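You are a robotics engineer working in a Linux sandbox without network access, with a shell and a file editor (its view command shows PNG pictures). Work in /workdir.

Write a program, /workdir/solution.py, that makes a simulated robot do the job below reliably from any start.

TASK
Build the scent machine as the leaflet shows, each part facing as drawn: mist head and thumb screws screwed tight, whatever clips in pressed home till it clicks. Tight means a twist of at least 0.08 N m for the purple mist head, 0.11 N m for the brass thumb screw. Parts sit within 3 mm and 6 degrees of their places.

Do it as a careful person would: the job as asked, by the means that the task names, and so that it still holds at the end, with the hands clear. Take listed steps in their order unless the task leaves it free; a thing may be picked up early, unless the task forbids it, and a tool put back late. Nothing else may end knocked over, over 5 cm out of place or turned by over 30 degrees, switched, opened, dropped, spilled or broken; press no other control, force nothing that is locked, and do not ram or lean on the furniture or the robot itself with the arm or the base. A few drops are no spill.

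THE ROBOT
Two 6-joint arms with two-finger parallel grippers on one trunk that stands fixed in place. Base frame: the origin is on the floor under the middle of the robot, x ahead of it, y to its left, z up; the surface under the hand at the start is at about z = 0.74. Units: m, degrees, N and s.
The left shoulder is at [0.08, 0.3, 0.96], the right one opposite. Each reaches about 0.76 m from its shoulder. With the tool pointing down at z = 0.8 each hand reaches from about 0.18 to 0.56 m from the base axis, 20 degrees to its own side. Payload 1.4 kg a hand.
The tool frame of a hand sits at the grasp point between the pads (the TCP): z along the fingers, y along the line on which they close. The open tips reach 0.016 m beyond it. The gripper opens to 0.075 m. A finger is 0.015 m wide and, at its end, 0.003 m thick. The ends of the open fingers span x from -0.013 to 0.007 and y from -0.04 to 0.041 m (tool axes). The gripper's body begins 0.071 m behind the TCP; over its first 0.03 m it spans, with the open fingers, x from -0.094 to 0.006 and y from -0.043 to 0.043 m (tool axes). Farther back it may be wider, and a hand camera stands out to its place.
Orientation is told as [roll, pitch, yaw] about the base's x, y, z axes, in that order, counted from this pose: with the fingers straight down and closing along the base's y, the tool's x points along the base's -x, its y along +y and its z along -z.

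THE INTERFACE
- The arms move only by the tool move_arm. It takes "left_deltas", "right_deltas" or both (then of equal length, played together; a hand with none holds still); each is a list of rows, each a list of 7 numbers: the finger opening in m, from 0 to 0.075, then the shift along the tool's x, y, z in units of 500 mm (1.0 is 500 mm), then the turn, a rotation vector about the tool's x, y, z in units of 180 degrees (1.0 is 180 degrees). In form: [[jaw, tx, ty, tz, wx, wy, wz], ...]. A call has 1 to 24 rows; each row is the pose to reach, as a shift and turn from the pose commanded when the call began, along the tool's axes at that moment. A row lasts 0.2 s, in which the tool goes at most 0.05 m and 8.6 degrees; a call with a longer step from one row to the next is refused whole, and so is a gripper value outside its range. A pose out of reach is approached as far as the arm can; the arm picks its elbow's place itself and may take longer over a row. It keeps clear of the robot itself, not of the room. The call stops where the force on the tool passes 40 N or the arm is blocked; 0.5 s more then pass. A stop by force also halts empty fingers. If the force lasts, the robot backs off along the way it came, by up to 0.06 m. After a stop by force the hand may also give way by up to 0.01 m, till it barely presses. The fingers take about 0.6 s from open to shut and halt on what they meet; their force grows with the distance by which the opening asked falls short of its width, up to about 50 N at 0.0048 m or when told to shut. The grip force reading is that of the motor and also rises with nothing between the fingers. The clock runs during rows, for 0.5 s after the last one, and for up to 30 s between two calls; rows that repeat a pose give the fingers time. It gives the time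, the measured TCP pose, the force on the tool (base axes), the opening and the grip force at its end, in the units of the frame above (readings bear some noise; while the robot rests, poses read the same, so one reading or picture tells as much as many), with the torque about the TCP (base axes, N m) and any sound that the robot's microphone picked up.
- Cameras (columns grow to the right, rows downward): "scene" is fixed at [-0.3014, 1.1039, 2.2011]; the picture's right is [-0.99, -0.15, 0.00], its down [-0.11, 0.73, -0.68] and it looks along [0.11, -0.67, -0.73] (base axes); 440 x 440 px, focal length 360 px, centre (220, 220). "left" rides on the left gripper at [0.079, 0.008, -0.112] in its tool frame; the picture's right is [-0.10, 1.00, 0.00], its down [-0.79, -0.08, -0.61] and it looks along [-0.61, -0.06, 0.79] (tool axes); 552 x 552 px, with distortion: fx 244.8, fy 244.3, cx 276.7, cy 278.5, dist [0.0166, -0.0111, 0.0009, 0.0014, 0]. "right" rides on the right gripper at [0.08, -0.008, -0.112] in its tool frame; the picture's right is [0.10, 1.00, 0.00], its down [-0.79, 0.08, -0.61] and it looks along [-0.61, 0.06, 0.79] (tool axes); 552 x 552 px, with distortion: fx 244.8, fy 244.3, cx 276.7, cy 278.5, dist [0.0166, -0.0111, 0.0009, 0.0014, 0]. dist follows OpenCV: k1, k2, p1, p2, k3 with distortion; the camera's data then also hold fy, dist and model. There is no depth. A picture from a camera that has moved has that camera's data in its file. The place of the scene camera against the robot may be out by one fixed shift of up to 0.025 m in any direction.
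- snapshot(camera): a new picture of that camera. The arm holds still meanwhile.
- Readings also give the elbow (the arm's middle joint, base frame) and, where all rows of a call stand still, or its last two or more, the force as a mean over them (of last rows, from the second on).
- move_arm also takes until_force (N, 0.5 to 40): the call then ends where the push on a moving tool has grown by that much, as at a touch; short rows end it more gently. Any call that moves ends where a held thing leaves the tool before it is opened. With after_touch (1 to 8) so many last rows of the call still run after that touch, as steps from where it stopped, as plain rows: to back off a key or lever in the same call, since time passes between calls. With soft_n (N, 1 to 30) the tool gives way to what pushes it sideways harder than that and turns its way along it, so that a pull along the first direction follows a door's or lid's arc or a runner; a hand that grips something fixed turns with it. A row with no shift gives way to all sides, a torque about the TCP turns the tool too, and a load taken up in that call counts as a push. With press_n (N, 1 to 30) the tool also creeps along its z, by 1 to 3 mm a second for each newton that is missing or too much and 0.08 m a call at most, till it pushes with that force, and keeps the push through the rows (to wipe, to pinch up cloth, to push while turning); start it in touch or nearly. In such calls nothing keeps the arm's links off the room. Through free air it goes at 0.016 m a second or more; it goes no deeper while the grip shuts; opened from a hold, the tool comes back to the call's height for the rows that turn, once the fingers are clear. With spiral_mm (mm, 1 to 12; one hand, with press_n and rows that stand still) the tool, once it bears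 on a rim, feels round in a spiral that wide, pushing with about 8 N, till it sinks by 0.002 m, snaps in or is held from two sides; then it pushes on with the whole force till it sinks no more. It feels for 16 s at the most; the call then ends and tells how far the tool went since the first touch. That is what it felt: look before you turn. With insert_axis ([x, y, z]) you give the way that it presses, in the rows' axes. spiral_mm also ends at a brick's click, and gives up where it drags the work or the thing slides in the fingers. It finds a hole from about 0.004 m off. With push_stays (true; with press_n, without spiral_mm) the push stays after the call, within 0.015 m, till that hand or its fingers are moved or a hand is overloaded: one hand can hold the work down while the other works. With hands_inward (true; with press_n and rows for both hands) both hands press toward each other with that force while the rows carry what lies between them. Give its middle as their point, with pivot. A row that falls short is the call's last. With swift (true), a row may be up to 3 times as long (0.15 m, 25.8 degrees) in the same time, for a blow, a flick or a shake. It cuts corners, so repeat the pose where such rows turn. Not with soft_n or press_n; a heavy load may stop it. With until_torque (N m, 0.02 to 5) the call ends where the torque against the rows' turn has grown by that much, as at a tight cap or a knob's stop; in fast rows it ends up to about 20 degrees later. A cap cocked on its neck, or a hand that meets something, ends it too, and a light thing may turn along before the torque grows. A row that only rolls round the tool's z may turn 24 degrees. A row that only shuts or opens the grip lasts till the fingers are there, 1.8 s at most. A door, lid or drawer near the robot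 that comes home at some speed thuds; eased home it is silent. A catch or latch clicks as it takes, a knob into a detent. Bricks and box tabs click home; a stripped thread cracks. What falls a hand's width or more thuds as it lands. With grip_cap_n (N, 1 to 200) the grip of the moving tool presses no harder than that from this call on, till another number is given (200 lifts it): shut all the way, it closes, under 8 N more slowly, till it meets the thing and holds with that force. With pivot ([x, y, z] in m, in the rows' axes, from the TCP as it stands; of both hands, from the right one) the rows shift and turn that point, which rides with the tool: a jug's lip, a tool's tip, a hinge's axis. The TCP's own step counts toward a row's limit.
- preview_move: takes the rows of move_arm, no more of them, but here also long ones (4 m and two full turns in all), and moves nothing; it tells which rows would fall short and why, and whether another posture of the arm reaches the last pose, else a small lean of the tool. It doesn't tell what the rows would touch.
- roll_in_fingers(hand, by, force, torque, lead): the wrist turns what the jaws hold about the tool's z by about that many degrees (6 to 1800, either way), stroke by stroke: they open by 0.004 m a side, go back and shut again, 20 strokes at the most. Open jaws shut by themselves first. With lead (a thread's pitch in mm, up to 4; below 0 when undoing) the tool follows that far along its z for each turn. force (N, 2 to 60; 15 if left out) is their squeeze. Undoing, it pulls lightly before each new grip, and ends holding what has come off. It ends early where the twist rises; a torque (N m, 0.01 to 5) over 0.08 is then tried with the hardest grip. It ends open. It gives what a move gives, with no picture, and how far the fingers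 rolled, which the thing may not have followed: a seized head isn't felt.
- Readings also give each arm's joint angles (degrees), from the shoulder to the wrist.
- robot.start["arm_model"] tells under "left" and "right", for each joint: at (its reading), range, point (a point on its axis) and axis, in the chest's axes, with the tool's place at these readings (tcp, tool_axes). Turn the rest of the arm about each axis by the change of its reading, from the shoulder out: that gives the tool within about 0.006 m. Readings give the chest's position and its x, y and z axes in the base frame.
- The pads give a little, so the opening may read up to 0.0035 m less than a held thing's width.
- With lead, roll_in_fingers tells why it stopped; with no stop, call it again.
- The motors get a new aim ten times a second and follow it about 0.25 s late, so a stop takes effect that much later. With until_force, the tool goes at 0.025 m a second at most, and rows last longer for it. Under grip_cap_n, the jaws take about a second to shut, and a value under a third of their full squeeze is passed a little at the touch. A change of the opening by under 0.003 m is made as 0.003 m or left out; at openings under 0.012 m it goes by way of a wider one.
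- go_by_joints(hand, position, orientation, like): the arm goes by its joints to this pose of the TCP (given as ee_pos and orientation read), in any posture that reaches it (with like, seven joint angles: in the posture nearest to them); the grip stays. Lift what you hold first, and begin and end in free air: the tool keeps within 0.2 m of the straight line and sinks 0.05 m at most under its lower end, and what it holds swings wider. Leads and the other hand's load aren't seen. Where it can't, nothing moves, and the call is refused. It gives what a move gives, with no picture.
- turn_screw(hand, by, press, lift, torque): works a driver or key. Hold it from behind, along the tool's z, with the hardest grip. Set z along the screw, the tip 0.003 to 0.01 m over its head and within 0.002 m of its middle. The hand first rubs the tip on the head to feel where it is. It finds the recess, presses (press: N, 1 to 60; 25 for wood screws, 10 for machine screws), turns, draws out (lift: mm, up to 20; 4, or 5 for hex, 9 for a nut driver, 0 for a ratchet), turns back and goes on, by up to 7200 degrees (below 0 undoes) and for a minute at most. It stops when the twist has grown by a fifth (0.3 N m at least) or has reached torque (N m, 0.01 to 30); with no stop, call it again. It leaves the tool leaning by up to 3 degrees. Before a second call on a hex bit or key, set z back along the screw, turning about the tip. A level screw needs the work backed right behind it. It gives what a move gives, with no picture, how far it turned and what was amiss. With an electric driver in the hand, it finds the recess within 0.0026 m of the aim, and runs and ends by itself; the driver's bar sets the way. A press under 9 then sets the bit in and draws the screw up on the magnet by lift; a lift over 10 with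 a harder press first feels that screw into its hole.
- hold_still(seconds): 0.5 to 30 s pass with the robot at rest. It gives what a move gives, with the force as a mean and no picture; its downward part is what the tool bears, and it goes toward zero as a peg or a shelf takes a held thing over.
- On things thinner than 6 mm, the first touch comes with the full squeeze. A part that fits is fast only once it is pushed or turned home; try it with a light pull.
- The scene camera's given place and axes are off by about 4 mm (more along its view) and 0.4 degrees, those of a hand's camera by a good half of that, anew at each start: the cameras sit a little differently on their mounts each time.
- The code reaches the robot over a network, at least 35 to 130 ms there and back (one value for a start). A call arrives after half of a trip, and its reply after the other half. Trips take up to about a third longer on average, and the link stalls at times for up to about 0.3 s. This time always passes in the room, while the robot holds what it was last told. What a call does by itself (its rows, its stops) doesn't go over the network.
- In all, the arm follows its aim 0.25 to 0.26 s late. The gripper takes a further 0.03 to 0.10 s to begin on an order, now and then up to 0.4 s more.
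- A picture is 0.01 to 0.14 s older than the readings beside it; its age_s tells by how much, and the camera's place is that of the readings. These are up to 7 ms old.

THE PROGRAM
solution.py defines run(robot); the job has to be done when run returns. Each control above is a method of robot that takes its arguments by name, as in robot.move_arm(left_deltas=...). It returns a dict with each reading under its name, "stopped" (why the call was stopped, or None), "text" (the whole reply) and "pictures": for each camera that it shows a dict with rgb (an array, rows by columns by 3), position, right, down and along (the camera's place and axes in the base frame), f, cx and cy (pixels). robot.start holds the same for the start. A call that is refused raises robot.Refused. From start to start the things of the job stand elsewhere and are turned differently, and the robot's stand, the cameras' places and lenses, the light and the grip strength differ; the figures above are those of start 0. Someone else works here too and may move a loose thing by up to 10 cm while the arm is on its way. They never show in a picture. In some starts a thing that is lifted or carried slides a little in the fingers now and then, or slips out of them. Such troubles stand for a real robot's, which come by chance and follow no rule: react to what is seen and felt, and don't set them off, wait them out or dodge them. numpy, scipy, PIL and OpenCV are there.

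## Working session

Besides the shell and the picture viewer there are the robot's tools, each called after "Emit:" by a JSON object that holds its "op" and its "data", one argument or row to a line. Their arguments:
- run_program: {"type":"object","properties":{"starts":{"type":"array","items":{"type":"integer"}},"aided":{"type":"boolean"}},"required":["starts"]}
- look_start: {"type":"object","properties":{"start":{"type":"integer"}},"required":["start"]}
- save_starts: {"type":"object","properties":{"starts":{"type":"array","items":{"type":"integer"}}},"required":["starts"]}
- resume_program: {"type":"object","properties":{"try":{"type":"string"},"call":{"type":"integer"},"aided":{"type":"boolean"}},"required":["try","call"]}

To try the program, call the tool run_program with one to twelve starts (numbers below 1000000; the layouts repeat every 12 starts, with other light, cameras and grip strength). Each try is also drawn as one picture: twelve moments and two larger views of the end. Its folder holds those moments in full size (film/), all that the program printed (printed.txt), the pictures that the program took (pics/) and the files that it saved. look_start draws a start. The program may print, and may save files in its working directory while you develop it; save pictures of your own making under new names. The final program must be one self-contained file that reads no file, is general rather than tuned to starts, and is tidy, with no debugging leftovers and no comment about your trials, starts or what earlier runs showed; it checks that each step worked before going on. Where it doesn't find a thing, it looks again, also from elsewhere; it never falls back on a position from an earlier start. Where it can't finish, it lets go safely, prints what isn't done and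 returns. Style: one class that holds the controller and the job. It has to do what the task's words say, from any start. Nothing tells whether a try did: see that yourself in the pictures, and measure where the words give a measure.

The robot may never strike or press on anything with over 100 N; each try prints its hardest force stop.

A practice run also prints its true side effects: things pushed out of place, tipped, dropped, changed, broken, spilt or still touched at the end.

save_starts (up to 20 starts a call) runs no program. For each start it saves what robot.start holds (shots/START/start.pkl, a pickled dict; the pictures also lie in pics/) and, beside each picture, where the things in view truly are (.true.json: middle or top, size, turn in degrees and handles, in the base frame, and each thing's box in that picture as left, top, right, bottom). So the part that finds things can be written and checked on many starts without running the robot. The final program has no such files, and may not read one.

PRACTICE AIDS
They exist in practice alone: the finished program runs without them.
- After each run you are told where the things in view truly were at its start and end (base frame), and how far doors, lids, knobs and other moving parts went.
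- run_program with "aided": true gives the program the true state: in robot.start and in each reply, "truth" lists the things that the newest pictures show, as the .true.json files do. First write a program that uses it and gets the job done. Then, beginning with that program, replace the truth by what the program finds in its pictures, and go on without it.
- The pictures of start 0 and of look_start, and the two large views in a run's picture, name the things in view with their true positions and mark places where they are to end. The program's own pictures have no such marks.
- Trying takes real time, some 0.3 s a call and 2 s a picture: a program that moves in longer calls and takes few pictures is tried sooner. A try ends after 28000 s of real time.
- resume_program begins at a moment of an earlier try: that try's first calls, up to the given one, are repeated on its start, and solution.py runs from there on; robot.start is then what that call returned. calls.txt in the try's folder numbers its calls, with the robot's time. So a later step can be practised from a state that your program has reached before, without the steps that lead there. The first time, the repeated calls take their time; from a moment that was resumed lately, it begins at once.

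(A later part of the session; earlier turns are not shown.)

```bash
cd /workdir; cat src/f_grasp.py src/m_class.py src/o_move.py
```

```text
# ---------------------------------------------------------------- the leaflet, and ways to hold its parts


def step_of(kind, x, y, z, rim, rest=0.0, drop=0.0, tip=0.0, clips=False, twist=0.0, pitch=0.0):
    """A part's place on the chassis, and how it is fastened: by a clip, or by a thread and that twist in N m.

    rim, rest and drop are heights above that place: where the part first meets its seat, where
    it lies till it is fastened, and from where it may be let go. A part that has a snug pocket
    is tipped by that angle to find it.
    """
    return SimpleNamespace(kind=kind, place=at(x, y, z), rim=rim, rest=rest, drop=drop, tip=tip, clips=clips,
                           twist=twist, pitch=pitch)


STEPS = [step_of("cell", -74.9, y, 23.2, 12.5, 6, 4, tip=5, clips=True) for y in (-38.25, 38.25, -12.75, 12.75)] + [
    step_of("card", 66, -20, 27, 8.5, 4.5, 3, tip=6, clips=True),
    step_of("strap", -75, 0, 35.5, 7, 1.5, clips=True),
    step_of("filter", -8, -46, 24, 12, drop=3, tip=6),
    step_of("fan", -8, -22, 24, 12, drop=3, tip=6),
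    step_of("bottle", 68, 25, 27, 12, tip=7),
    step_of("pump", -12, 18, 29, 12, tip=8),
    step_of("tube", 68, 25, 35, 38.5, drop=12),
    step_of("bridge", 5, 18, 54, 7, 1, clips=True),
    step_of("mist head", 68, 25, 64, 18.5, 6, 6, twist=0.08, pitch=3),
    step_of("cover", 0, 0, 3, 86, tip=3),
    *(step_of("screw", x, y, 79, 13, 4, 7, twist=0.11, pitch=0.8) for x, y in SCREW_POSTS),
    step_of("wheel", 45, -47, 87, 8, 2.5, 2, clips=True),
    step_of("nozzle", 68, 25, 89, 8.5, 5.5, 1, clips=True),
]
ALL_ROUND = np.arange(0, 360, 10)
ROUND, HALF_TURN = about("z", ALL_ROUND), about("z", [0, 180])
EITHER_WAY = np.r_[HALF_TURN, HALF_TURN @ about("x", 180)]
# The turns that leave a part looking the same.
SYMMETRY = {kind: ROUND for kind in ("pump", "tube", "mist head", "screw", "wheel", "nozzle")} | {
    "cell": about("x", ALL_ROUND), "strap": EITHER_WAY, "filter": EITHER_WAY, "fan": EITHER_WAY,
    "bottle": ROUND[::9], "bridge": HALF_TURN, "card": ROUND[:1], "cover": ROUND[:1], "chassis": ROUND[:1]}
# Where a part may be pinched: the closing axis, the width, the point between the pads, and a price.
PINCHES = {
    "cell": [("y", 14.5, (x, 0, 0), abs(x) / 8) for x in (-14, 0, 14)] + [("x", 49.5, (0, 0, 0), 1.5)],
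    "card": [("x", 50, (0, 0, z), 0) for z in (-10, 1, 12)] + [("z", 38, (x, 0, 0), 0.5) for x in (-16, 0, 16)]
            + [("z", 12, (-10, -4, 2), 1.5)],
    "strap": [("x", 16, (0, y, 1), abs(y) / 30) for y in (-25, 0, 25)] + [("z", 10, (0, y, 0), 1) for y in (-25, 25)],
    "fan": [("y", 12, (0, 0, 13), 0), ("x", 40, (0, 0, 12), 0.2), ("x", 40, (0, 0, -12), 0.2)],
    "filter": [("y", 8, (0, 0, 13), 0), ("x", 40, (0, 0, 12), 0.2), ("x", 40, (0, 0, -12), 0.2)],
    "bottle": [("y", 35, (0, 0, 3), 0), ("y", 35, (0, 0, -12), 0.5), ("y", 17.5, (0, 0, 18), 1.5)],
    "pump": [("y", 27, (0, 0, 8), 0), ("y", 27, (0, 0, -14), 0.5), ("z", 50, (0, 0, 0), 2)],
    "tube": [("y", 14, (0, 0, 19.5), 0), ("y", 5.6, (0, 0, 0), 1), ("y", 5.6, (0, 0, -14), 1.2)],
    "bridge": [("y", 14, (x, 0, 0), abs(x) / 30) for x in (-14, 0, 14)]
              + [("z", 14, (x, 0, 0), 0.3) for x in (-16, 0, 16)] + [("x", 50, (0, 0, 0), 0.5)],
    "mist head": [("y", 30, (0, 0, 2), 0), ("y", 30, (0, 0, -13), 0.3), ("z", 47.4, (0, 0, 0), 2)],
    "screw": [("y", 20, (0, 0, 7), 0), ("y", 4.8, (0, 0, -6), 1), ("z", 11, (0, 7, 6.5), 1.5)],
    "wheel": [("y", 22, (0, 0, 1), 0), ("z", 14, (0, 6, 0), 1)],
    "nozzle": [("y", 22, (0, 0, -3), 0)],
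    "cover": [("y", 14.7, (-2, -5, 88), 0), ("x", 59, (-2, -5, 88), 0.5)],
    "chassis": [],
}
KNURLS = {"mist head": (15, 30, 30), "screw": (20, 20, 200)}  # for screwing: the TCP's height, the width, the grip
APPROACH = 28.0  # the last stretch to a part runs along the fingers
ASIDE = 110.0  # how far to their own sides the hands wait before and after they meet
HANDOVER_PRICE = 3.0
ELBOW_ROOM = 24.0  # parts nearer than this to where the chassis is to stand are set aside first
PAD = -1.5  # the middle of the pads in the tool's x


@lru_cache
def grasps_of(kind):
    """The ways to pinch a part: tool poses in the part's axes, with their widths and prices."""
    frames = [(at(*point) @ {"x": about("z", 90), "y": np.eye(4), "z": about("x", 90)}[axis], width, price)
              for axis, width, point, price in PINCHES[kind]]
    if kind == "chassis":
        # Off its middle, the chassis swings in the fingers unless they close toward that middle.
        frames = [(at(x, y, z) @ about("z", np.degrees(np.arctan2(y, x)) + skew), width,
                   np.hypot(x, y) / 100 * (2 + abs(skew - 90) / 7))
                  for x, y, z, width in ((22, 18, 36, 12), (-34, 48, 60, 13), (45, -47, 58, 12))
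                  for skew in range(0, 180, 15)]
    poses, widths, prices = [], [], []
    for frame, width, price in frames:
        for depth, extra in ((2, 0), (7, 0.1), (11, 0.4), (13, 1.2)):
            T = (frame @ about("y", ALL_ROUND)[:, None] @ HALF_TURN @ at(-PAD, 0, -depth)).reshape(-1, 4, 4)
            near, far = hand_points(width + 3)
            T = T[depth_in(SHAPES[kind], apply(T, near[::2])).max(1) < -0.5]
            T = T[depth_in(SHAPES[kind], apply(T, far[far[:, 2] > -70][::2])).max(1) < -1.5]
            poses, widths, prices = poses + list(T), widths + [width] * len(T), prices + [price + extra] * len(T)
    return SimpleNamespace(poses=np.array(poses), widths=np.array(widths), prices=np.array(prices))


@lru_cache
def meeting_poses(hand):
    """Poses over the middle of the table in which a hand may hold something out to the other one."""
    *pose, spin = (a.ravel() for a in np.meshgrid((400, 460, 520), (-50, 0, 50), (150, 190, 230), np.arange(-150, -20, 20),
                                                  np.arange(15, 110, 15), np.arange(0, 360, 15)))
    return hand_pose(hand, *pose) @ about("z", spin)


def way_to_meet(hand, T, count):
    """So many poses on the way by which a hand leaves a meeting at T: back along the fingers, then to its own side."""
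    return np.array([at(y=SIDE[hand] * y) @ T @ at(z=-APPROACH - 12) for y in np.linspace(0, ASIDE, count)])


def beside_chassis(T, part):
    """The gap between a part and the chassis at each pose."""
    return (np.abs(apply(inv(T) @ part.T, part.shape.corners)[..., :2]) - [115, 67.5]).max(-1).min(-1)
# ---------------------------------------------------------------- the controller and the job


# Poses for a first look, as x, y (to the hand's own side), z, yaw and pitch.
OVERVIEW = [(370, 470, 220, 10, 20), (470, 380, 200, 75, 10), (545, 320, 190, 0, 25), (380, 290, 235, 0, 15),
            (450, 280, 200, -75, 10), (500, 90, 200, -15, 22), (370, 120, 215, -25, 12), (420, 110, 170, -70, 30)]
WHOLE_TABLE = [(x, y) for x in (375, 505, 635) for y in np.arange(-585, 600, 130)]
HEADROOM = 55  # kept free on the way, for parts that lie where they are not expected


def hand_pose(hand, x, y, z, yaw, pitch):
    return at(x, SIDE[hand] * y, z) @ about("z", SIDE[hand] * yaw) @ about("y", -pitch) @ DOWN


def parking_pose(hand):
    return hand_pose(hand, 220, 430, 260, 20, 0)


def thing_of(kind):
    """T is a thing's pose, if known, and place its pose on the chassis once it is in."""
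    return SimpleNamespace(kind=kind, shape=SHAPES[kind], T=None, place=None, tries=0)


class Trouble(Exception):
    """A step did not work out."""


class ScentMachineBuilder:
    """Finds the parts with the hand cameras and puts the machine together."""

    def __init__(self, robot):
        self.robot, self.reading = robot, robot.start
        self.rng = np.random.default_rng(0)
        self.errors = {hand: np.zeros(18) for hand in SIDE}
        self.drift = {hand: np.eye(4) for hand in SIDE}  # what the last picture showed beyond the errors
        self.sag = {hand: np.zeros(6) for hand in SIDE}  # how far the joints give under a heavy load
        self.gain = {hand: np.ones(3) for hand in SIDE}
        self.aim = {hand: self.read_pose(hand) for hand in SIDE}  # the pose last commanded
        self.jaw = {hand: JAW_OPEN for hand in SIDE}
        self.mount = {}
        for hand in SIDE:
            picture = robot.start["pictures"][hand]
            camera = at(*(1000 * np.array(picture["position"]) - [0, 0, TABLE_HEIGHT]))
            axes = np.array([picture["right"], picture["down"], picture["along"]])
            camera[:3, :3] = Rotation.from_matrix(axes.T).as_matrix()
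            self.mount[hand] = inv(self.aim[hand]) @ camera
        self.held, self.parked, self.together = dict.fromkeys(SIDE), dict.fromkeys(SIDE, False), False
        self.large = {kind: thing_of(kind) for kind in ("chassis", "cover", "fittings tray", "parts tray", "leaflet")}
        self.parts = [thing_of(step.kind) for step in STEPS if step.kind != "cover"]
        self.chassis, self.cover = self.large["chassis"], self.large["cover"]
        self.chassis.place, self.stand = np.eye(4), np.eye(4)
        self.marks = []  # the things by which the cameras find their places
        self.table, self.last_room, self.machine_known, self.clicks = None, (None, None), True, 0

    # ------------------------------------------------------------ readings

    def read_pose(self, hand):
        T = at(*(1000 * np.array(self.reading[hand + "_ee_pos"]) - [0, 0, TABLE_HEIGHT]))
        T[:3, :3] = Rotation.from_euler("xyz", self.reading[hand + "_orientation"], degrees=True).as_matrix()
        return T @ DOWN

    def joints(self, hand):
        return inverse(hand, self.read_pose(hand))[0]

    def tool(self, hand):
        return self.drift[hand] @ true_pose(hand, self.errors[hand], self.joints(hand))

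    def opening(self, hand):
        return 1000 * self.reading[hand + "_gripper_width"]

    # ------------------------------------------------------------ moving

    def reach(self, hand, T):
        """The joint readings that bring the tool to T, and the room left to the limits."""
        return joints_for(hand, self.errors[hand], inv(self.drift[hand]) @ T)

    def command(self, hand, T):
        """The pose to ask for so that the tool gets to T, or as near as it can."""
        return forward(hand, np.clip(self.reach(hand, T)[0] + self.sag[hand], JOINT_MIN, JOINT_MAX))

    def trail(self, hand):
        """By how much each joint falls short of its command."""
        return inverse(hand, self.aim[hand])[0] - self.joints(hand)

    def go_to(self, hand, pose):
        """Commands a pose outright, by the joints; tells whether the robot took it."""
        try:
            self.reading = self.robot.go_by_joints(
                hand=hand, position=((pose[:3, 3] + [0, 0, TABLE_HEIGHT]) / 1000).tolist(),
                orientation=Rotation.from_matrix((pose @ DOWN)[:3, :3]).as_euler("xyz", degrees=True).tolist(),
                like=list(self.reading[hand + "_joint angles"]))
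        except self.robot.Refused:
            return False
        self.aim[hand] = pose
        return True

    def relax(self, hand, sink=0.0):
        """Takes the command, which a push or a stop leaves unknown, back to where the tool is."""
        for lift in (-sink, 2, 8):
            q = nearest_joints(hand, at(z=lift) @ self.read_pose(hand)) + self.sag[hand]
            if self.go_to(hand, forward(hand, np.clip(q, JOINT_MIN, JOINT_MAX))):
                return
        raise Trouble("the %s arm does not take its commands" % hand)

    def send(self, hand, poses, **options):
        """One call of move_arm through these commanded poses, or as near them as the arm gets."""
        poses = forward(hand, nearest_joints(hand, poses))
        steps = step_between(np.eye(4), inv(self.aim[hand]) @ poses)
        rows = np.c_[np.full(len(steps), self.jaw[hand] / 1000), steps[:, :3] / 500, steps[:, 3:] / 180]
        try:
            self.reading = self.robot.move_arm(**{hand + "_deltas": rows.tolist()}, **options)
        except self.robot.Refused as refusal:
            raise Trouble("a move of the %s hand was refused (%s)" % (hand, refusal))
        self.aim[hand] = poses[-1]
        self.clicks += any(sound in self.reading["text"].partition("heard")[2] for sound in ("snap", "click"))

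    def play(self, hand, poses, jaw=None, slack=1.0, **options):
        """Runs through commanded poses, one a row; slack tells how much more than usual the tool may trail them."""
        self.jaw[hand] = self.jaw[hand] if jaw is None else min(jaw, JAW_OPEN)
        for k in range(0, len(poses), 24):
            self.send(hand, poses[k:k + 24], **options)
            behind = np.max(apart(self.aim[hand], self.read_pose(hand)) / np.array([45, 10]))
            if self.reading["stopped"] or "out of reach" in self.reading["text"] or behind > slack:
                self.note("behind", apart(self.aim[hand], self.read_pose(hand)), self.joints(hand), self.trail(hand))  #DBG
                raise Trouble("the %s hand did not get through its move (%s)" % (hand, self.reading["stopped"]))

    def lean(self, hand, poses, forces, point):
        """Takes the tool through these poses while a point, given in its axes, bears down with these forces."""
        give = np.outer(forces, joint_give(hand, self.joints(hand), point))
        poses = forward(hand, self.reach(hand, poses)[0] + self.sag[hand] + give)
        self.play(hand, np.r_[stepped(self.aim[hand], poses[0], 10, 3), poses[1:]], slack=1 + np.max(forces) / 5)

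    def slide(self, hand, T, step=8.0, jaw=None, **options):
        """Moves the tool straight to T, by so many mm a row."""
        self.play(hand, stepped(self.aim[hand], self.command(hand, T), step, min(step / 2, 7)), jaw, **options)

    def set_jaw(self, hand, jaw, **options):
        self.play(hand, np.array([self.aim[hand]] * 2), jaw, **options)

    def room(self, *left_out):
        """The relief of all known things but these, widened by several radii."""
        things = self.others(*left_out, *self.held.values())
        key = [thing.T.tobytes() for thing in things]
        if key != self.last_room[0]:
            relief = relief_of(things)
            self.last_room = key, {radius: widened(relief, radius) for radius in (1, 3, 5, 6, 8, 12)}
        return self.last_room[1]

    def moving_points(self, hand):
        """Points on the gripper and on what it holds, in the tool's axes."""
        near, far = hand_points(max(self.opening(hand), self.jaw[hand]))
        part = self.held[hand]
        return np.r_[near[::5], far, apply(part.grip, hull_points(part.kind)) if part else near[:0]]

    def travel(self, hand, T, jaw=None):
        """Takes the tool to T by the lowest way that clears everything on the table."""
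        if not self.parked[OTHER[hand]] and not self.together:
            self.park(OTHER[hand])
        self.jaw[hand] = self.jaw[hand] if jaw is None else min(jaw, JAW_OPEN)
        self.drift[hand], self.parked[hand] = np.eye(4), False
        if self.held[hand]:
            self.held[hand].views = []
        relief, points = np.maximum(self.room()[12], HEADROOM), self.moving_points(hand)
        start, goal = self.aim[hand], self.command(hand, T)
        line = forward(hand, np.linspace(inverse(hand, start)[0], inverse(hand, goal)[0], 50))

        def lifted(poses, level):
            q = nearest_joints(hand, at(z=np.maximum(level - poses[..., 2, 3], 0)) @ poses)
            return q, forward(hand, q)

        def clearance(q):
            return gap_over(relief, apply(true_pose(hand, self.errors[hand], q - self.sag[hand]), points))

        for level in np.arange(line[:, 2, 3].min(), 400, 15):
            q, cruise = lifted(line, level)
            if clearance(q).min() > 18 + 15 * self.sag[hand].any():
                break
        else:
            raise Trouble("there is no free way for the %s hand" % hand)
        pace = (28, 5) if self.held[hand] else (45, 7.3)
        up, down = (lifted(end, np.linspace(end[2, 3], level, 20))[1] for end in (start, goal))
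        legs = np.r_[start[None], up], np.r_[up[-1:], cruise], np.r_[down[::-1], goal[None]]
        rows = [thinned(leg, *pace) for leg in legs if np.max(apart(leg[0], leg)) > 0.01]
        self.play(hand, np.concatenate([np.r_[leg, leg[-1:]] for leg in rows] + [goal[None]]))

    def park(self, hand):
        """Takes a hand out of the way, beside the table."""
        self.parked[OTHER[hand]], other = True, self.parked[OTHER[hand]]
        try:
            self.travel(hand, parking_pose(hand))
        finally:
            self.parked[OTHER[hand]] = other
        self.parked[hand] = True

    def viewpoint(self, hand, point, taken, distance, part):
        """A hand's pose for a close look at a point, from another side than the views taken; None if there is none."""
        yaw, pitch, far = (a.ravel() for a in np.meshgrid(np.arange(0, 360, 15), (0, 15, 30, 42), (1, 1.2, 1.5)))
        T = at(*point) @ about("z", yaw) @ about("y", -pitch) @ DOWN
        T = T @ at(*-apply(self.mount[hand], np.outer(far * distance, unit(np.array([0, -0.42, 1])))).T)
        q, spare = joints_for(hand, self.errors[hand], T)
        eyes = (T @ self.mount[hand])[:, :3, 3]
        cost = (3 * far + np.abs(pitch - 28) / 40 + np.abs(q - self.joints(hand)).max(1) / 150
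                + 0.3 * np.maximum(8 - spare, 0) + 0.3 * self.rng.random(len(T)))
        for view in taken:
            cost += 5 * np.maximum(unit(eyes - point) @ unit(view.T[:3, 3] - point) - 0.6, 0)
        for thing in self.others(part):
            run = cast(thing.shape, apply(inv(thing.T), eyes), unit(point - eyes) @ thing.T[:3, :3])[0]
            cost += 4 * (run < norm(point - eyes, axis=1) - 12)
        relief = np.maximum(self.room()[12], HEADROOM)
        clear = gap_over(relief, apply(T, np.concatenate(hand_points(JAW_OPEN, 2)))) > 22
        cost[~clear | (spare < 2)] = np.inf
        return T[cost.argmin()] if np.isfinite(cost.min()) else None

    def view_from(self, hand):
        view = self.snap(hand)
        self.mask_fingers(view)
        return view

    def look(self, hand):
        """A view from where the hand is, corrected by the landmarks in it."""
        view = self.view_from(hand)
        self.drift[hand] = self.anchor(view) @ self.drift[hand]
        return view

    def look_at(self, point, taken=(), distance=160.0, part=None):
        """A list of one close view of a point, or an empty one where no hand gets there."""
        for hand in sorted(SIDE, key=lambda hand: -SIDE[hand] * point[1]):
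            T = self.viewpoint(hand, point, taken, distance, part)
            if T is not None:
                self.travel(hand, T, JAW_OPEN)
                return [self.look(hand)]
        return []
```

```bash
cd /workdir; cat src/p_survey.py src/n_see.py
```

```text
    # ------------------------------------------------------------ finding things

    def overview(self, lift):
        """Pictures of the whole table from well above it."""
        views = []
        for hand in SIDE:
            for x, y, z, yaw, pitch in OVERVIEW:
                self.travel(hand, hand_pose(hand, x, y, z + lift, yaw, pitch), JAW_OPEN)
                views.append(self.snap(hand))
        return views

    def sweep(self, spots, earlier=()):
        """Close views of many spots on the table, from other sides than the earlier ones."""
        views = []
        for side in sorted(SIDE, key=self.parked.get):
            for x, y in sorted((s for s in spots if (s[1] > 0) == (side == "left")), key=lambda s: (abs(s[1]), s[0])):
                point = np.array([x, y, 0.0])
                point[2] = 10 + height(self.room()[1], point)
                if height(self.table, point) and point[2] < 130:
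                    near = [view for view in (*earlier, *views) if norm(view.point - point) < 200]
                    for view in self.look_at(point, near, 175):
                        view.point = point
                        views.append(view)
        return views

    def take_stock(self):
        """Finds the large things, calibrates the arms on them and finds the parts."""
        for hand in SIDE:
            self.parked[hand] = self.go_to(hand, parking_pose(hand))
        views = self.overview(0)
        for hand in SIDE:
            self.fit_mount(hand, [view for view in views if view.hand == hand][::2])
        for lift in (25, -15, None):
            self.place_cameras(views)
            for view in views:
                self.mask_fingers(view)
            self.calibrate_arms(views)
            if len(self.marks) == len(LANDMARKS) and self.cover.T is not None or lift is None:
                break
            views += self.overview(lift)
        if self.chassis.T is None or self.cover.T is None:
            raise Trouble("the chassis or the cover is not to be seen")
        self.find_table(views)
        close = self.sweep(WHOLE_TABLE)
        self.marks = [thing for thing in self.marks if thing is not self.chassis]
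        self.views = views + close  #DBG
        self.save("stock")  #DBG
        self.hunt(self.parts, views, close, SURE)
        if any(part.T is None for part in self.parts):
            close += self.sweep(np.add(WHOLE_TABLE, (-30, 65)), close)
            self.hunt(self.parts, views, close, SURE)

    def hunt(self, parts, views, close, sure):
        """Searches for those parts that are missing, and adds close views of each find that is not that sure."""
        ruled_out = []
        for _ in range(3):
            missing = [part for part in parts if part.T is None]
            if missing:
                self.search(missing, [*views, *close], ruled_out)
            doubtful = [(part, part.T) for part in missing if part.T is not None and part.merit < sure]
            for part, T in doubtful:
                close += self.examine(part)
                ruled_out += [(part.kind, T)] * (part.T is None)
            if not doubtful:
                return

    def examine(self, part):
        """Takes close views of a part from several sides and gives them; forgets its pose if it is not there."""
        views, point = [], apply(part.T, colour_middle(part.shape)[None])[0]
        for _ in range(4 if part.kind == "bridge" else 2):
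            for view in self.look_at(point, views, 150, part):
                view.point = point
                views.append(view)
        if not views:
            return views
        colour, ground = main_colour(part.shape), self.ground(part)
        rest = [without(view, self.others(part), CONFUSED.get(colour, [colour])) for view in views]
        fits = [self.refit(part, views, part.T, spread([3, 3, 1.5], 4)), self.fit_about(part, rest, point, ground)]
        self.note("examine", part.kind, [(round(f.merit, 2), round(f.support, 2), step_between(part.T, f.T)) for f in fits if f])  #DBG
        fit = fits[1] if fits[1] and fits[1].rank > fits[0].merit - oddness(part.kind, fits[0].T) - 0.04 else fits[0]
        fit.T = right_way_up(part.kind, [without(view, self.others(part)) for view in views] if colour == "brown" else views, fit.T)
        for view in views: self.picture(view, part, fit.T, "examine")  #DBG
        part.T, part.merit = fit.T if fit.merit > LIKELY else None, fit.merit
        return views

    def locate(self, part):
        """Makes sure where a loose part is, searching ever farther afield if it is not where it was."""
        rounds, views = [WHOLE_TABLE, np.add(WHOLE_TABLE, (-30, 65))], []
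        if part.T is not None:
            ring = apply(about("z", np.arange(0, 360, 60)), np.array([[100.0, 0, 0]]))[:, 0]
            rounds = [[], (part.T[:3, 3] + ring)[:, :2]] + rounds
            views += self.examine(part)
        for spots in rounds:
            if part.T is None:
                views += self.sweep(spots, views)
                self.hunt([part], [], views, np.inf)
        if part.T is None:
            raise Trouble("the %s is not to be found" % part.kind)

    def move_machine(self, T):
        """Notes where the chassis is, with all that is in it."""
        for thing in (self.chassis, self.cover, *self.parts):
            if thing.place is not None:
                thing.T = None if T is None else T @ thing.place

    def base(self):
        """What shows best where the machine is."""
        return self.chassis if self.cover.place is None else self.cover

    def locate_large(self, thing):
        """Makes sure where the chassis or the cover is, and searches the table for it if it has been moved."""
        last, views = thing.T, []
        for _ in range(2):
            views += self.look_at(last[:3, 3] + [0, 0, 0.7 * thing.shape.corners[:, 2].max()], views, 230, thing)
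        seen = max((self.sight(thing, view, last, 7) for view in views), key=lambda s: s.support, default=None)
        self.note("large", thing.kind, seen and (seen.support, step_between(last, seen.T)))  #DBG
        if seen and seen.support > 0.55:
            thing.T = seen.T
        else:
            views += self.overview(20)
            for view in views:
                self.mask_fingers(view)
            if thing.place is not None:
                self.move_machine(None)
            if not self.find_large(thing, views, 10):
                thing.T = last
        if thing.place is not None:
            self.move_machine(levelled(thing.T @ inv(thing.place), 0))
        self.machine_known |= thing is self.base()

    def register(self, hand, doubt=1.0):
        """A view from where the hand is, by which the machine's place is set as this arm finds it."""
        view, base = self.view_from(hand), self.base()
        for doubt in (doubt, 6, 12):
            seen = self.sight(base, view, base.T, doubt)
            self.note("register", doubt, seen.support, seen.count, step_between(base.T, seen.T))  #DBG
            if seen.support > 0.55:
                break
        else:
            self.picture(view, base, seen.T, "lost")  #DBG
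            self.machine_known = False
            raise Trouble("the machine is not where it was")
        level = levelled(seen.T, base.T[2, 3])
        self.drift[hand], view.T = (level @ inv(seen.T) @ T for T in (self.drift[hand], view.T))
        self.move_machine(level @ inv(base.place))
        return view
    # ------------------------------------------------------------ looking

    def others(self, *left_out):
        """All things whose place is known, but for these."""
        return [t for t in (*self.large.values(), *self.parts) if t.T is not None and all(t is not u for u in left_out)]

    def snap(self, hand):
        picture = self.robot.snapshot(camera=hand)["pictures"][hand]
        gain = table_gain(picture["rgb"])
        if gain is not None:
            self.gain[hand] = gain
        view = make_view(picture, self.gain[hand], self.tool(hand) @ self.mount[hand])
        view.hand, view.q, view.jaw = hand, self.joints(hand), self.opening(hand)
        for holder, part in self.held.items():
            if part:
                part.T = self.tool(holder) @ part.grip
                if holder != hand:
                    view.screens = [SimpleNamespace(shape=solid(finger_pieces(part.width), 20), T=self.tool(holder))]
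        return view

    def mask_fingers(self, view):
        view.free &= 1 - outline_mask(view, finger_pieces(view.jaw), view.T @ inv(self.mount[view.hand]), 2)

    def fit_mount(self, hand, views):
        """Finds how the camera truly sits on the hand, from the outline of the open fingers."""
        for view in views:
            view.T = self.mount[hand]
        pairs = [(view, solid(finger_pieces(view.jaw, 4)), np.eye(4), []) for view in views]
        for _, shape, _, _ in pairs:
            shape.sharp[:] = False
        fits = [fit_edges(pairs, at(*start), spread(2, 0.25), (6, 4, 3, 2, 1.5, 1.5), np.eye(4))
                for start in ((0, 0, 0), (2, 2, 0), (2, -2, 0), (-2, 2, 0), (-2, -2, 0))]
        best = max(fits, key=lambda fit: fit.support)
        self.mount[hand] = inv(best.T) @ self.mount[hand]
        self.note("mount", hand, best.support, step_between(np.eye(4), best.T))  #DBG

    def place_cameras(self, views):
        for view in views:
            view.T = true_pose(view.hand, self.errors[view.hand], view.q) @ self.mount[view.hand]

    def sight(self, thing, view, T, doubt):
        """Fits a large thing, believed within about doubt mm of T, in a single view."""
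        starts, reaches = [T], (3, 2, 2, 1.5)
        if doubt > 3:
            cov = spread([0.7, 0.7, 0.35], [0.06, 0.06, 0.14]) * doubt ** 2
            tried, scores = climb(partial(likeness, [view], thing.shape), np.array([T] * 4), cov, self.rng, 6)
            starts = tried[np.argsort(-scores)[:2]] if doubt > 10 else [T, tried[scores.argmax()]]
            reaches = (9, 7, 5, 4, 3, 2, 1.5)
        pairs = [(view, thing.shape, np.eye(4), self.others(thing))]
        fit = max((fit_edges(pairs, start, spread(doubt, doubt / 5), reaches, T) for start in starts),
                  key=lambda f: f.support)
        cov = 2 * inv(fit.information + 1e-4 * np.eye(6)) + carried(spread(0.7, 0.12), view.T, T[:3, 3])
        return SimpleNamespace(thing=thing, hand=view.hand, q=view.q, T=fit.T, seen=inv(view.T) @ fit.T, cov=cov,
                               support=fit.support, count=fit.count)

    def showing(self, thing, T, views):
        """The views that show much of a thing at T, the best first."""
        points = apply(T, thing.shape.points[::7])
        share = [in_sight(v, points, self.others(thing)).mean() for v in views]
        merit = [s / norm(v.T[:3, 3] - T[:3, 3]) for s, v in zip(share, views)]
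        return [views[k] for k in np.argsort(merit)[::-1] if share[k] > 0.3]

    def find_large(self, thing, views, doubt):
        """Searches the table for the chassis, the cover, the leaflet or a tray; tells whether it was found."""
        x, y, yaw = (a.ravel() for a in np.mgrid[320:760:25, -540:541:25, -180:180 if thing.kind == "chassis" else 0:15])
        T = at(x + 350 * (thing.kind == "leaflet"), y, TRAY_FLOOR * (thing.kind == "cover")) @ about("z", yaw)
        rest = [without(view, self.others(thing)) for view in views]
        scores, starts = likeness(rest[::2], thing.shape, T), []
        if thing.kind == "fittings tray" and self.cover.T is not None:
            scores[apart(T, self.cover.T)[0] < 200] = -1
        for _ in range(3):
            starts.append(T[scores.argmax()])
            scores[apart(T, starts[-1])[0] < 120] = -1
        score = partial(likeness, rest, thing.shape)
        starts, scores = climb(score, np.array(starts), spread([14, 14, 0], [0, 0, 7]), self.rng, 6)
        if thing.kind == "leaflet":
            thing.T = starts[scores.argmax()] if scores.max() > 0.25 else None
            return thing.T is not None
        turns = about("z", np.arange(0, 360, 90 if "tray" in thing.kind else 180))
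        best, thing.T = 0.0, None

        def try_out(poses, doubt):
            nonlocal best
            shown = self.showing(thing, poses[0], views)[:4]
            for T in poses:
                fits = [self.sight(thing, view, T, doubt) for view in shown]
                merits = [fit.count * max(fit.support - 0.45, 0) for fit in fits]
                self.note("large", thing.kind, T[:2, 3], np.array([f.support for f in fits]), sum(merits))  #DBG
                if sum(merits) > best:
                    best, thing.T = sum(merits), levelled(fits[np.argmax(merits)].T, T[2, 3])

        for start in starts[scores > 0.7 * scores.max()]:
            try_out(start @ turns, doubt)
        if thing.kind == "parts tray" and self.cover.T is not None:
            try_out([levelled(self.cover.T @ COVER_TO_TRAY, 0)], doubt)
        if thing.T is not None:
            try_out(thing.T @ turns, doubt / 2)
        return thing.T is not None

    def calibrate_arms(self, views):
        """Finds the large things, and from them how far the arms' readings are off."""
        def take(marks, doubt):
            found = [self.sight(t, view, t.T, doubt) for t in marks for view in self.showing(t, t.T, views)]
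            self.note("sight", np.array([s.support for s in found]))  #DBG
            return [s for s in found if s.support > max(0.5, 0.72 * max(s.support for s in found))]

        sightings = []
        for thing in self.large.values():
            doubt = 7 if sightings else 20
            if self.find_large(thing, views, doubt) and thing.kind in LANDMARKS:
                sightings += take([thing], doubt)
                if sightings:
                    self.errors = calibrate(self.errors, sightings, self.mount)
                    self.place_cameras(views)
        self.marks = [thing for thing in self.others() if thing.kind in LANDMARKS]
        sightings = take(self.marks, 2)
        if sightings:
            self.errors = calibrate(self.errors, sightings, self.mount)
            self.place_cameras(views)
        for view in views:
            self.anchor(view)

    def ground(self, *left_out):
        """What loose parts may rest on."""
        relief = relief_of(t for t in self.others(*left_out) if t.kind != "leaflet")
        return SimpleNamespace(relief=relief, wide=widened(relief, 2), narrow=widened(relief, -3))

    def find_table(self, views):
        """Outlines the table top."""
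        points = np.stack(np.broadcast_arrays(*np.mgrid[200:900:10, -780:781:10], 0), -1)
        votes, weights = 0.0, 0.4
        for view in views:
            pixels = project(view, points)[0]
            weight = pick_pixels(view.free, pixels)
            votes += weight * colour_table()[pick_pixels(view.codes, pixels), COLOUR_INDEX["table"]]
            weights += weight
        top = cv2.morphologyEx((votes / weights > 0.5).astype("u1"), cv2.MORPH_OPEN, np.ones((3, 3)))
        corners = np.concatenate([points[top > 0]] + [apply(t.T, t.shape.corners) for t in self.marks])
        self.table = np.zeros(MAP_SIZE, "u1")
        cv2.fillConvexPoly(self.table, cv2.convexHull((corners[:, :2] - MAP_CORNER)[:, ::-1].astype("i4")), 1)

    def seeing(self, point, views, part, count=5):
        """The nearest views that have a point in sight."""
        others = self.others(part)
        around = point + np.array([(0, 0, 4), (12, 0, 4), (-12, 0, 4), (0, 12, 4), (0, -12, 4)])
        views = sorted(views, key=lambda view: norm(view.T[:3, 3] - point))
        return list(islice((view for view in views if in_sight(view, around, others).mean() > 0.5), count))

    def judge(self, part, views, T, cov, prior=None):
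        """Fits a part's edges, starting at T, and rates the result by edges and colours together."""
        others = [t for t in self.others(part) if apart(t.T, T)[0] < t.shape.radius + 150]
        pairs = [(view, part.shape, np.eye(4), others) for view in views]
        fit = fit_edges(pairs, T, cov, prior=prior, slack=0.2 if views[0].T is views[-1].T else 0.8)
        fit.likeness = likeness(views, part.shape, fit.T[None], others)[0]
        fit.merit = fit.support + min(0.6 * fit.likeness, 0.6 * fit.support + 0.1)
        return fit

    def refit(self, part, views, T, cov):
        """The best of several fits of a part that is believed at T with this covariance."""
        def surprise(poses):
            off = step_between(T, poses)
            return 0.006 * (off @ inv(cov) * off).sum(-1)

        coloured = climb(lambda poses: likeness(views, part.shape, poses) - surprise(poses),
                         np.array([T] * 3), cov, self.rng, 6)[0]
        drawn = nudged(T, self.rng.multivariate_normal(np.zeros(6), cov, 6))
        fits = [self.judge(part, views, start, cov, T) for start in (T, *coloured, *drawn)]
        return max(fits, key=lambda fit: fit.merit - surprise(fit.T))

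    def fit_about(self, part, views, point, ground):
        """The resting pose in which a part best explains what the views show around a point of its colour."""
        def score(T):
            return likeness(views, part.shape, T) - 0.03 * unrest(ground, part.kind, T)

        def best_of(turns, count, cov, rounds):
            turns = np.repeat(turns, 1 + 300 // len(turns), 0)
            within = self.rng.normal(size=(len(turns), 3)) * (1 + 0.3 * np.abs(part.shape.corners).max(0))
            T = at(*point) @ turns @ at(*(within - colour_middle(part.shape)).T)
            for _ in range(2):
                T = at(*np.outer(-ray / ray[2], np.clip(gap_over(ground.narrow, apply(T, hull)), -25, 25))) @ T
            return climb(score, T[np.argsort(-score(T))[:count]], cov, self.rng, rounds, 20)

        def tried(T, cov):
            fit = self.judge(part, views, T, cov)
            fit.merit -= 0.03 * unrest(ground, part.kind, fit.T)
            fit.rank = fit.merit - oddness(part.kind, fit.T)
            return fit

        ray = unit(np.sum([unit(view.T[:3, 3] - point) for view in views], 0) + [0, 0, 0.3])
        hull, yaws, far = hull_points(part.kind), about("z", np.arange(0, 360, 10)), 1 + part.shape.radius / 8
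        square = [best_of(yaws @ turn, 4, spread([far, far, 1], [0, 0, 10]), 5) for turn in RESTING[part.kind]]
        top = max(scores.max() for _, scores in square)
        if top < 0.06:
            return None
        turns = nudged(np.eye(4), np.c_[np.zeros((900, 3)), Rotation.random(900, self.rng).as_rotvec(True)])
        T, scores = best_of(turns, 8, spread([4, 4, 3], 14), 4)
        T = np.r_[T, [poses[scores.argmax()] for poses, scores in square]]
        T, scores = climb(score, T, spread(2, 8), self.rng, 5, 24)
        flat, free = spread([3, 3, 1.5], [1, 1, 8]), spread([3, 3, 2], 8)
        fits = [tried(T[k], free) for k in np.argsort(-scores)[:4]]
        fits += [tried(poses[k], flat) for n, (poses, scores) in enumerate(square)
                 for k in np.argsort(-scores)[:2] if scores[k] > 0.6 * top or n == 0]
        if part.kind == "nozzle":
            fits.append(tried(at(*point[:2], height(ground.narrow, point) + 9.5), flat))
        best = max(fits, key=lambda fit: fit.rank)
        if best.merit > 0.4:
            starts = nudged(best.T, np.outer([0, 0, 0, 90, 180, 270], [0, 0, 0, 0, 0, 1]))
            starts = np.r_[starts[3:], at(z=[-4, -8, -12]) @ best.T,
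                           climb(score, starts, spread([far, far, 2], [3, 3, 8]), self.rng, 6, 30)[0]]
            fits += [tried(T, spread([3, 3, 2], 5)) for T in starts]
        return max(fits, key=lambda fit: fit.rank)

    def search(self, parts, views, ruled_out):
        """Searches the views for parts whose place is not known, the most striking colours first."""
        grid = np.stack(np.mgrid[260:820:4, -700:700:4], -1)
        ground = self.ground()
        heights = height(ground.narrow, grid)[..., None] + np.array([7.0, 18, 31, 43])
        points = np.stack(np.broadcast_arrays(grid[..., :1], grid[..., 1:], heights), -1).astype("f4")
        inside = height(widened(self.table, 6), grid)[..., None]
        boards = [t for t in self.others() if t.kind == "leaflet"]
        views = [without(view, boards) for view in views]
        bulky, spots = [t for t in self.others() if t.kind in HEAVY], []
        for view in views:
            pixels, depth = project(view, points)
            spots.append((pixel_index(view.free, pixels), (1e5 / np.maximum(depth, 200) ** 2).astype("f2"),
                          np.float32(0.3) + np.float32(0.7) * without(view, bulky).free))
        for kind in sorted({part.kind for part in parts}, key=list(SHAPES).index):
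            wanted, colour = [part for part in parts if part.kind == kind], main_colour(SHAPES[kind])
            rest = [without(view, self.others(), CONFUSED.get(colour, [colour])) for view in views]
            votes, weights = 0.0, 1.0
            for view, (k, weight, open_ground) in zip(rest, spots):
                weight = weight * view.free.take(k)
                votes, weights = votes + weight * (signs_of(kind, view) * open_ground).take(k), weights + weight
            blur = 0.3 if kind == "nozzle" else min(SHAPES[kind].radius / 20, 1.5)
            votes = cv2.GaussianBlur((votes / weights).astype("f4"), (0, 0), blur) * inside
            found, ground = [], self.ground()
            for _ in range(len(wanted) + 11):
                k = np.unravel_index(votes.argmax(), votes.shape)
                if votes[k] < 0.04 or sum(fit.merit > SURE for fit in found) >= len(wanted):
                    break
                point, shown = points[k].astype(float), self.seeing(points[k], rest, wanted[0])
                self.note("vote", votes[k])  #DBG
                votes[norm(grid - point[:2], axis=-1) < 18] = 0
                fit = self.fit_about(wanted[0], shown, point, ground) if shown else None
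                self.note("spot", kind, point, len(shown), fit and (fit.T[:3, 3], round(fit.support, 2), round(fit.likeness, 2)))  #DBG
                known = [other.T for other in found] + [T for what, T in ruled_out if what == kind]
                if fit and fit.merit > POSSIBLE and all(apart(fit.T, T)[0] > 10 for T in known):
                    fit.T = right_way_up(kind, shown, fit.T)
                    found.append(fit)
                    near = (norm(grid - fit.T[:2, 3], axis=-1) < 70) & (fit.merit > LIKELY)
                    near[near] = (depth_in(SHAPES[kind], apply(inv(fit.T), points[near])) > -8).any(-1)
                    votes[near] = 0
                    if len(wanted) > 1 and fit.merit > LIKELY:
                        rest = [without(view, [SimpleNamespace(shape=SHAPES[kind], T=fit.T)]) for view in rest]
            for part, fit in zip(wanted, sorted(found, key=lambda fit: -fit.rank)):
                part.T, part.merit = fit.T, fit.merit
                part.fit = fit  #DBG

    def anchor(self, view):
        """Corrects a view's pose by the things that stand still; gives the correction."""
        tool = view.T @ inv(self.mount[view.hand])
        pairs = [(view, t.shape, inv(tool) @ t.T, self.others(t)) for t in self.marks]
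        fit = fit_edges(pairs, tool, spread(1.2, 0.25), (4, 3, 2, 1.5))
        correction = tool @ inv(fit.T) if fit.support > 0.45 and fit.count > 80 else np.eye(4)
        view.T = correction @ view.T
        self.note("anchor", view.hand, fit.support, fit.count, step_between(tool, correction @ tool))  #DBG
        return correction

    def note(self, *words):  #DBG
        pass  #DBG
    def picture(self, *words):  #DBG
        pass  #DBG
    def save(self, *words):  #DBG
        pass  #DBG
    def true(self, *words):  #DBG
        pass  #DBG
```

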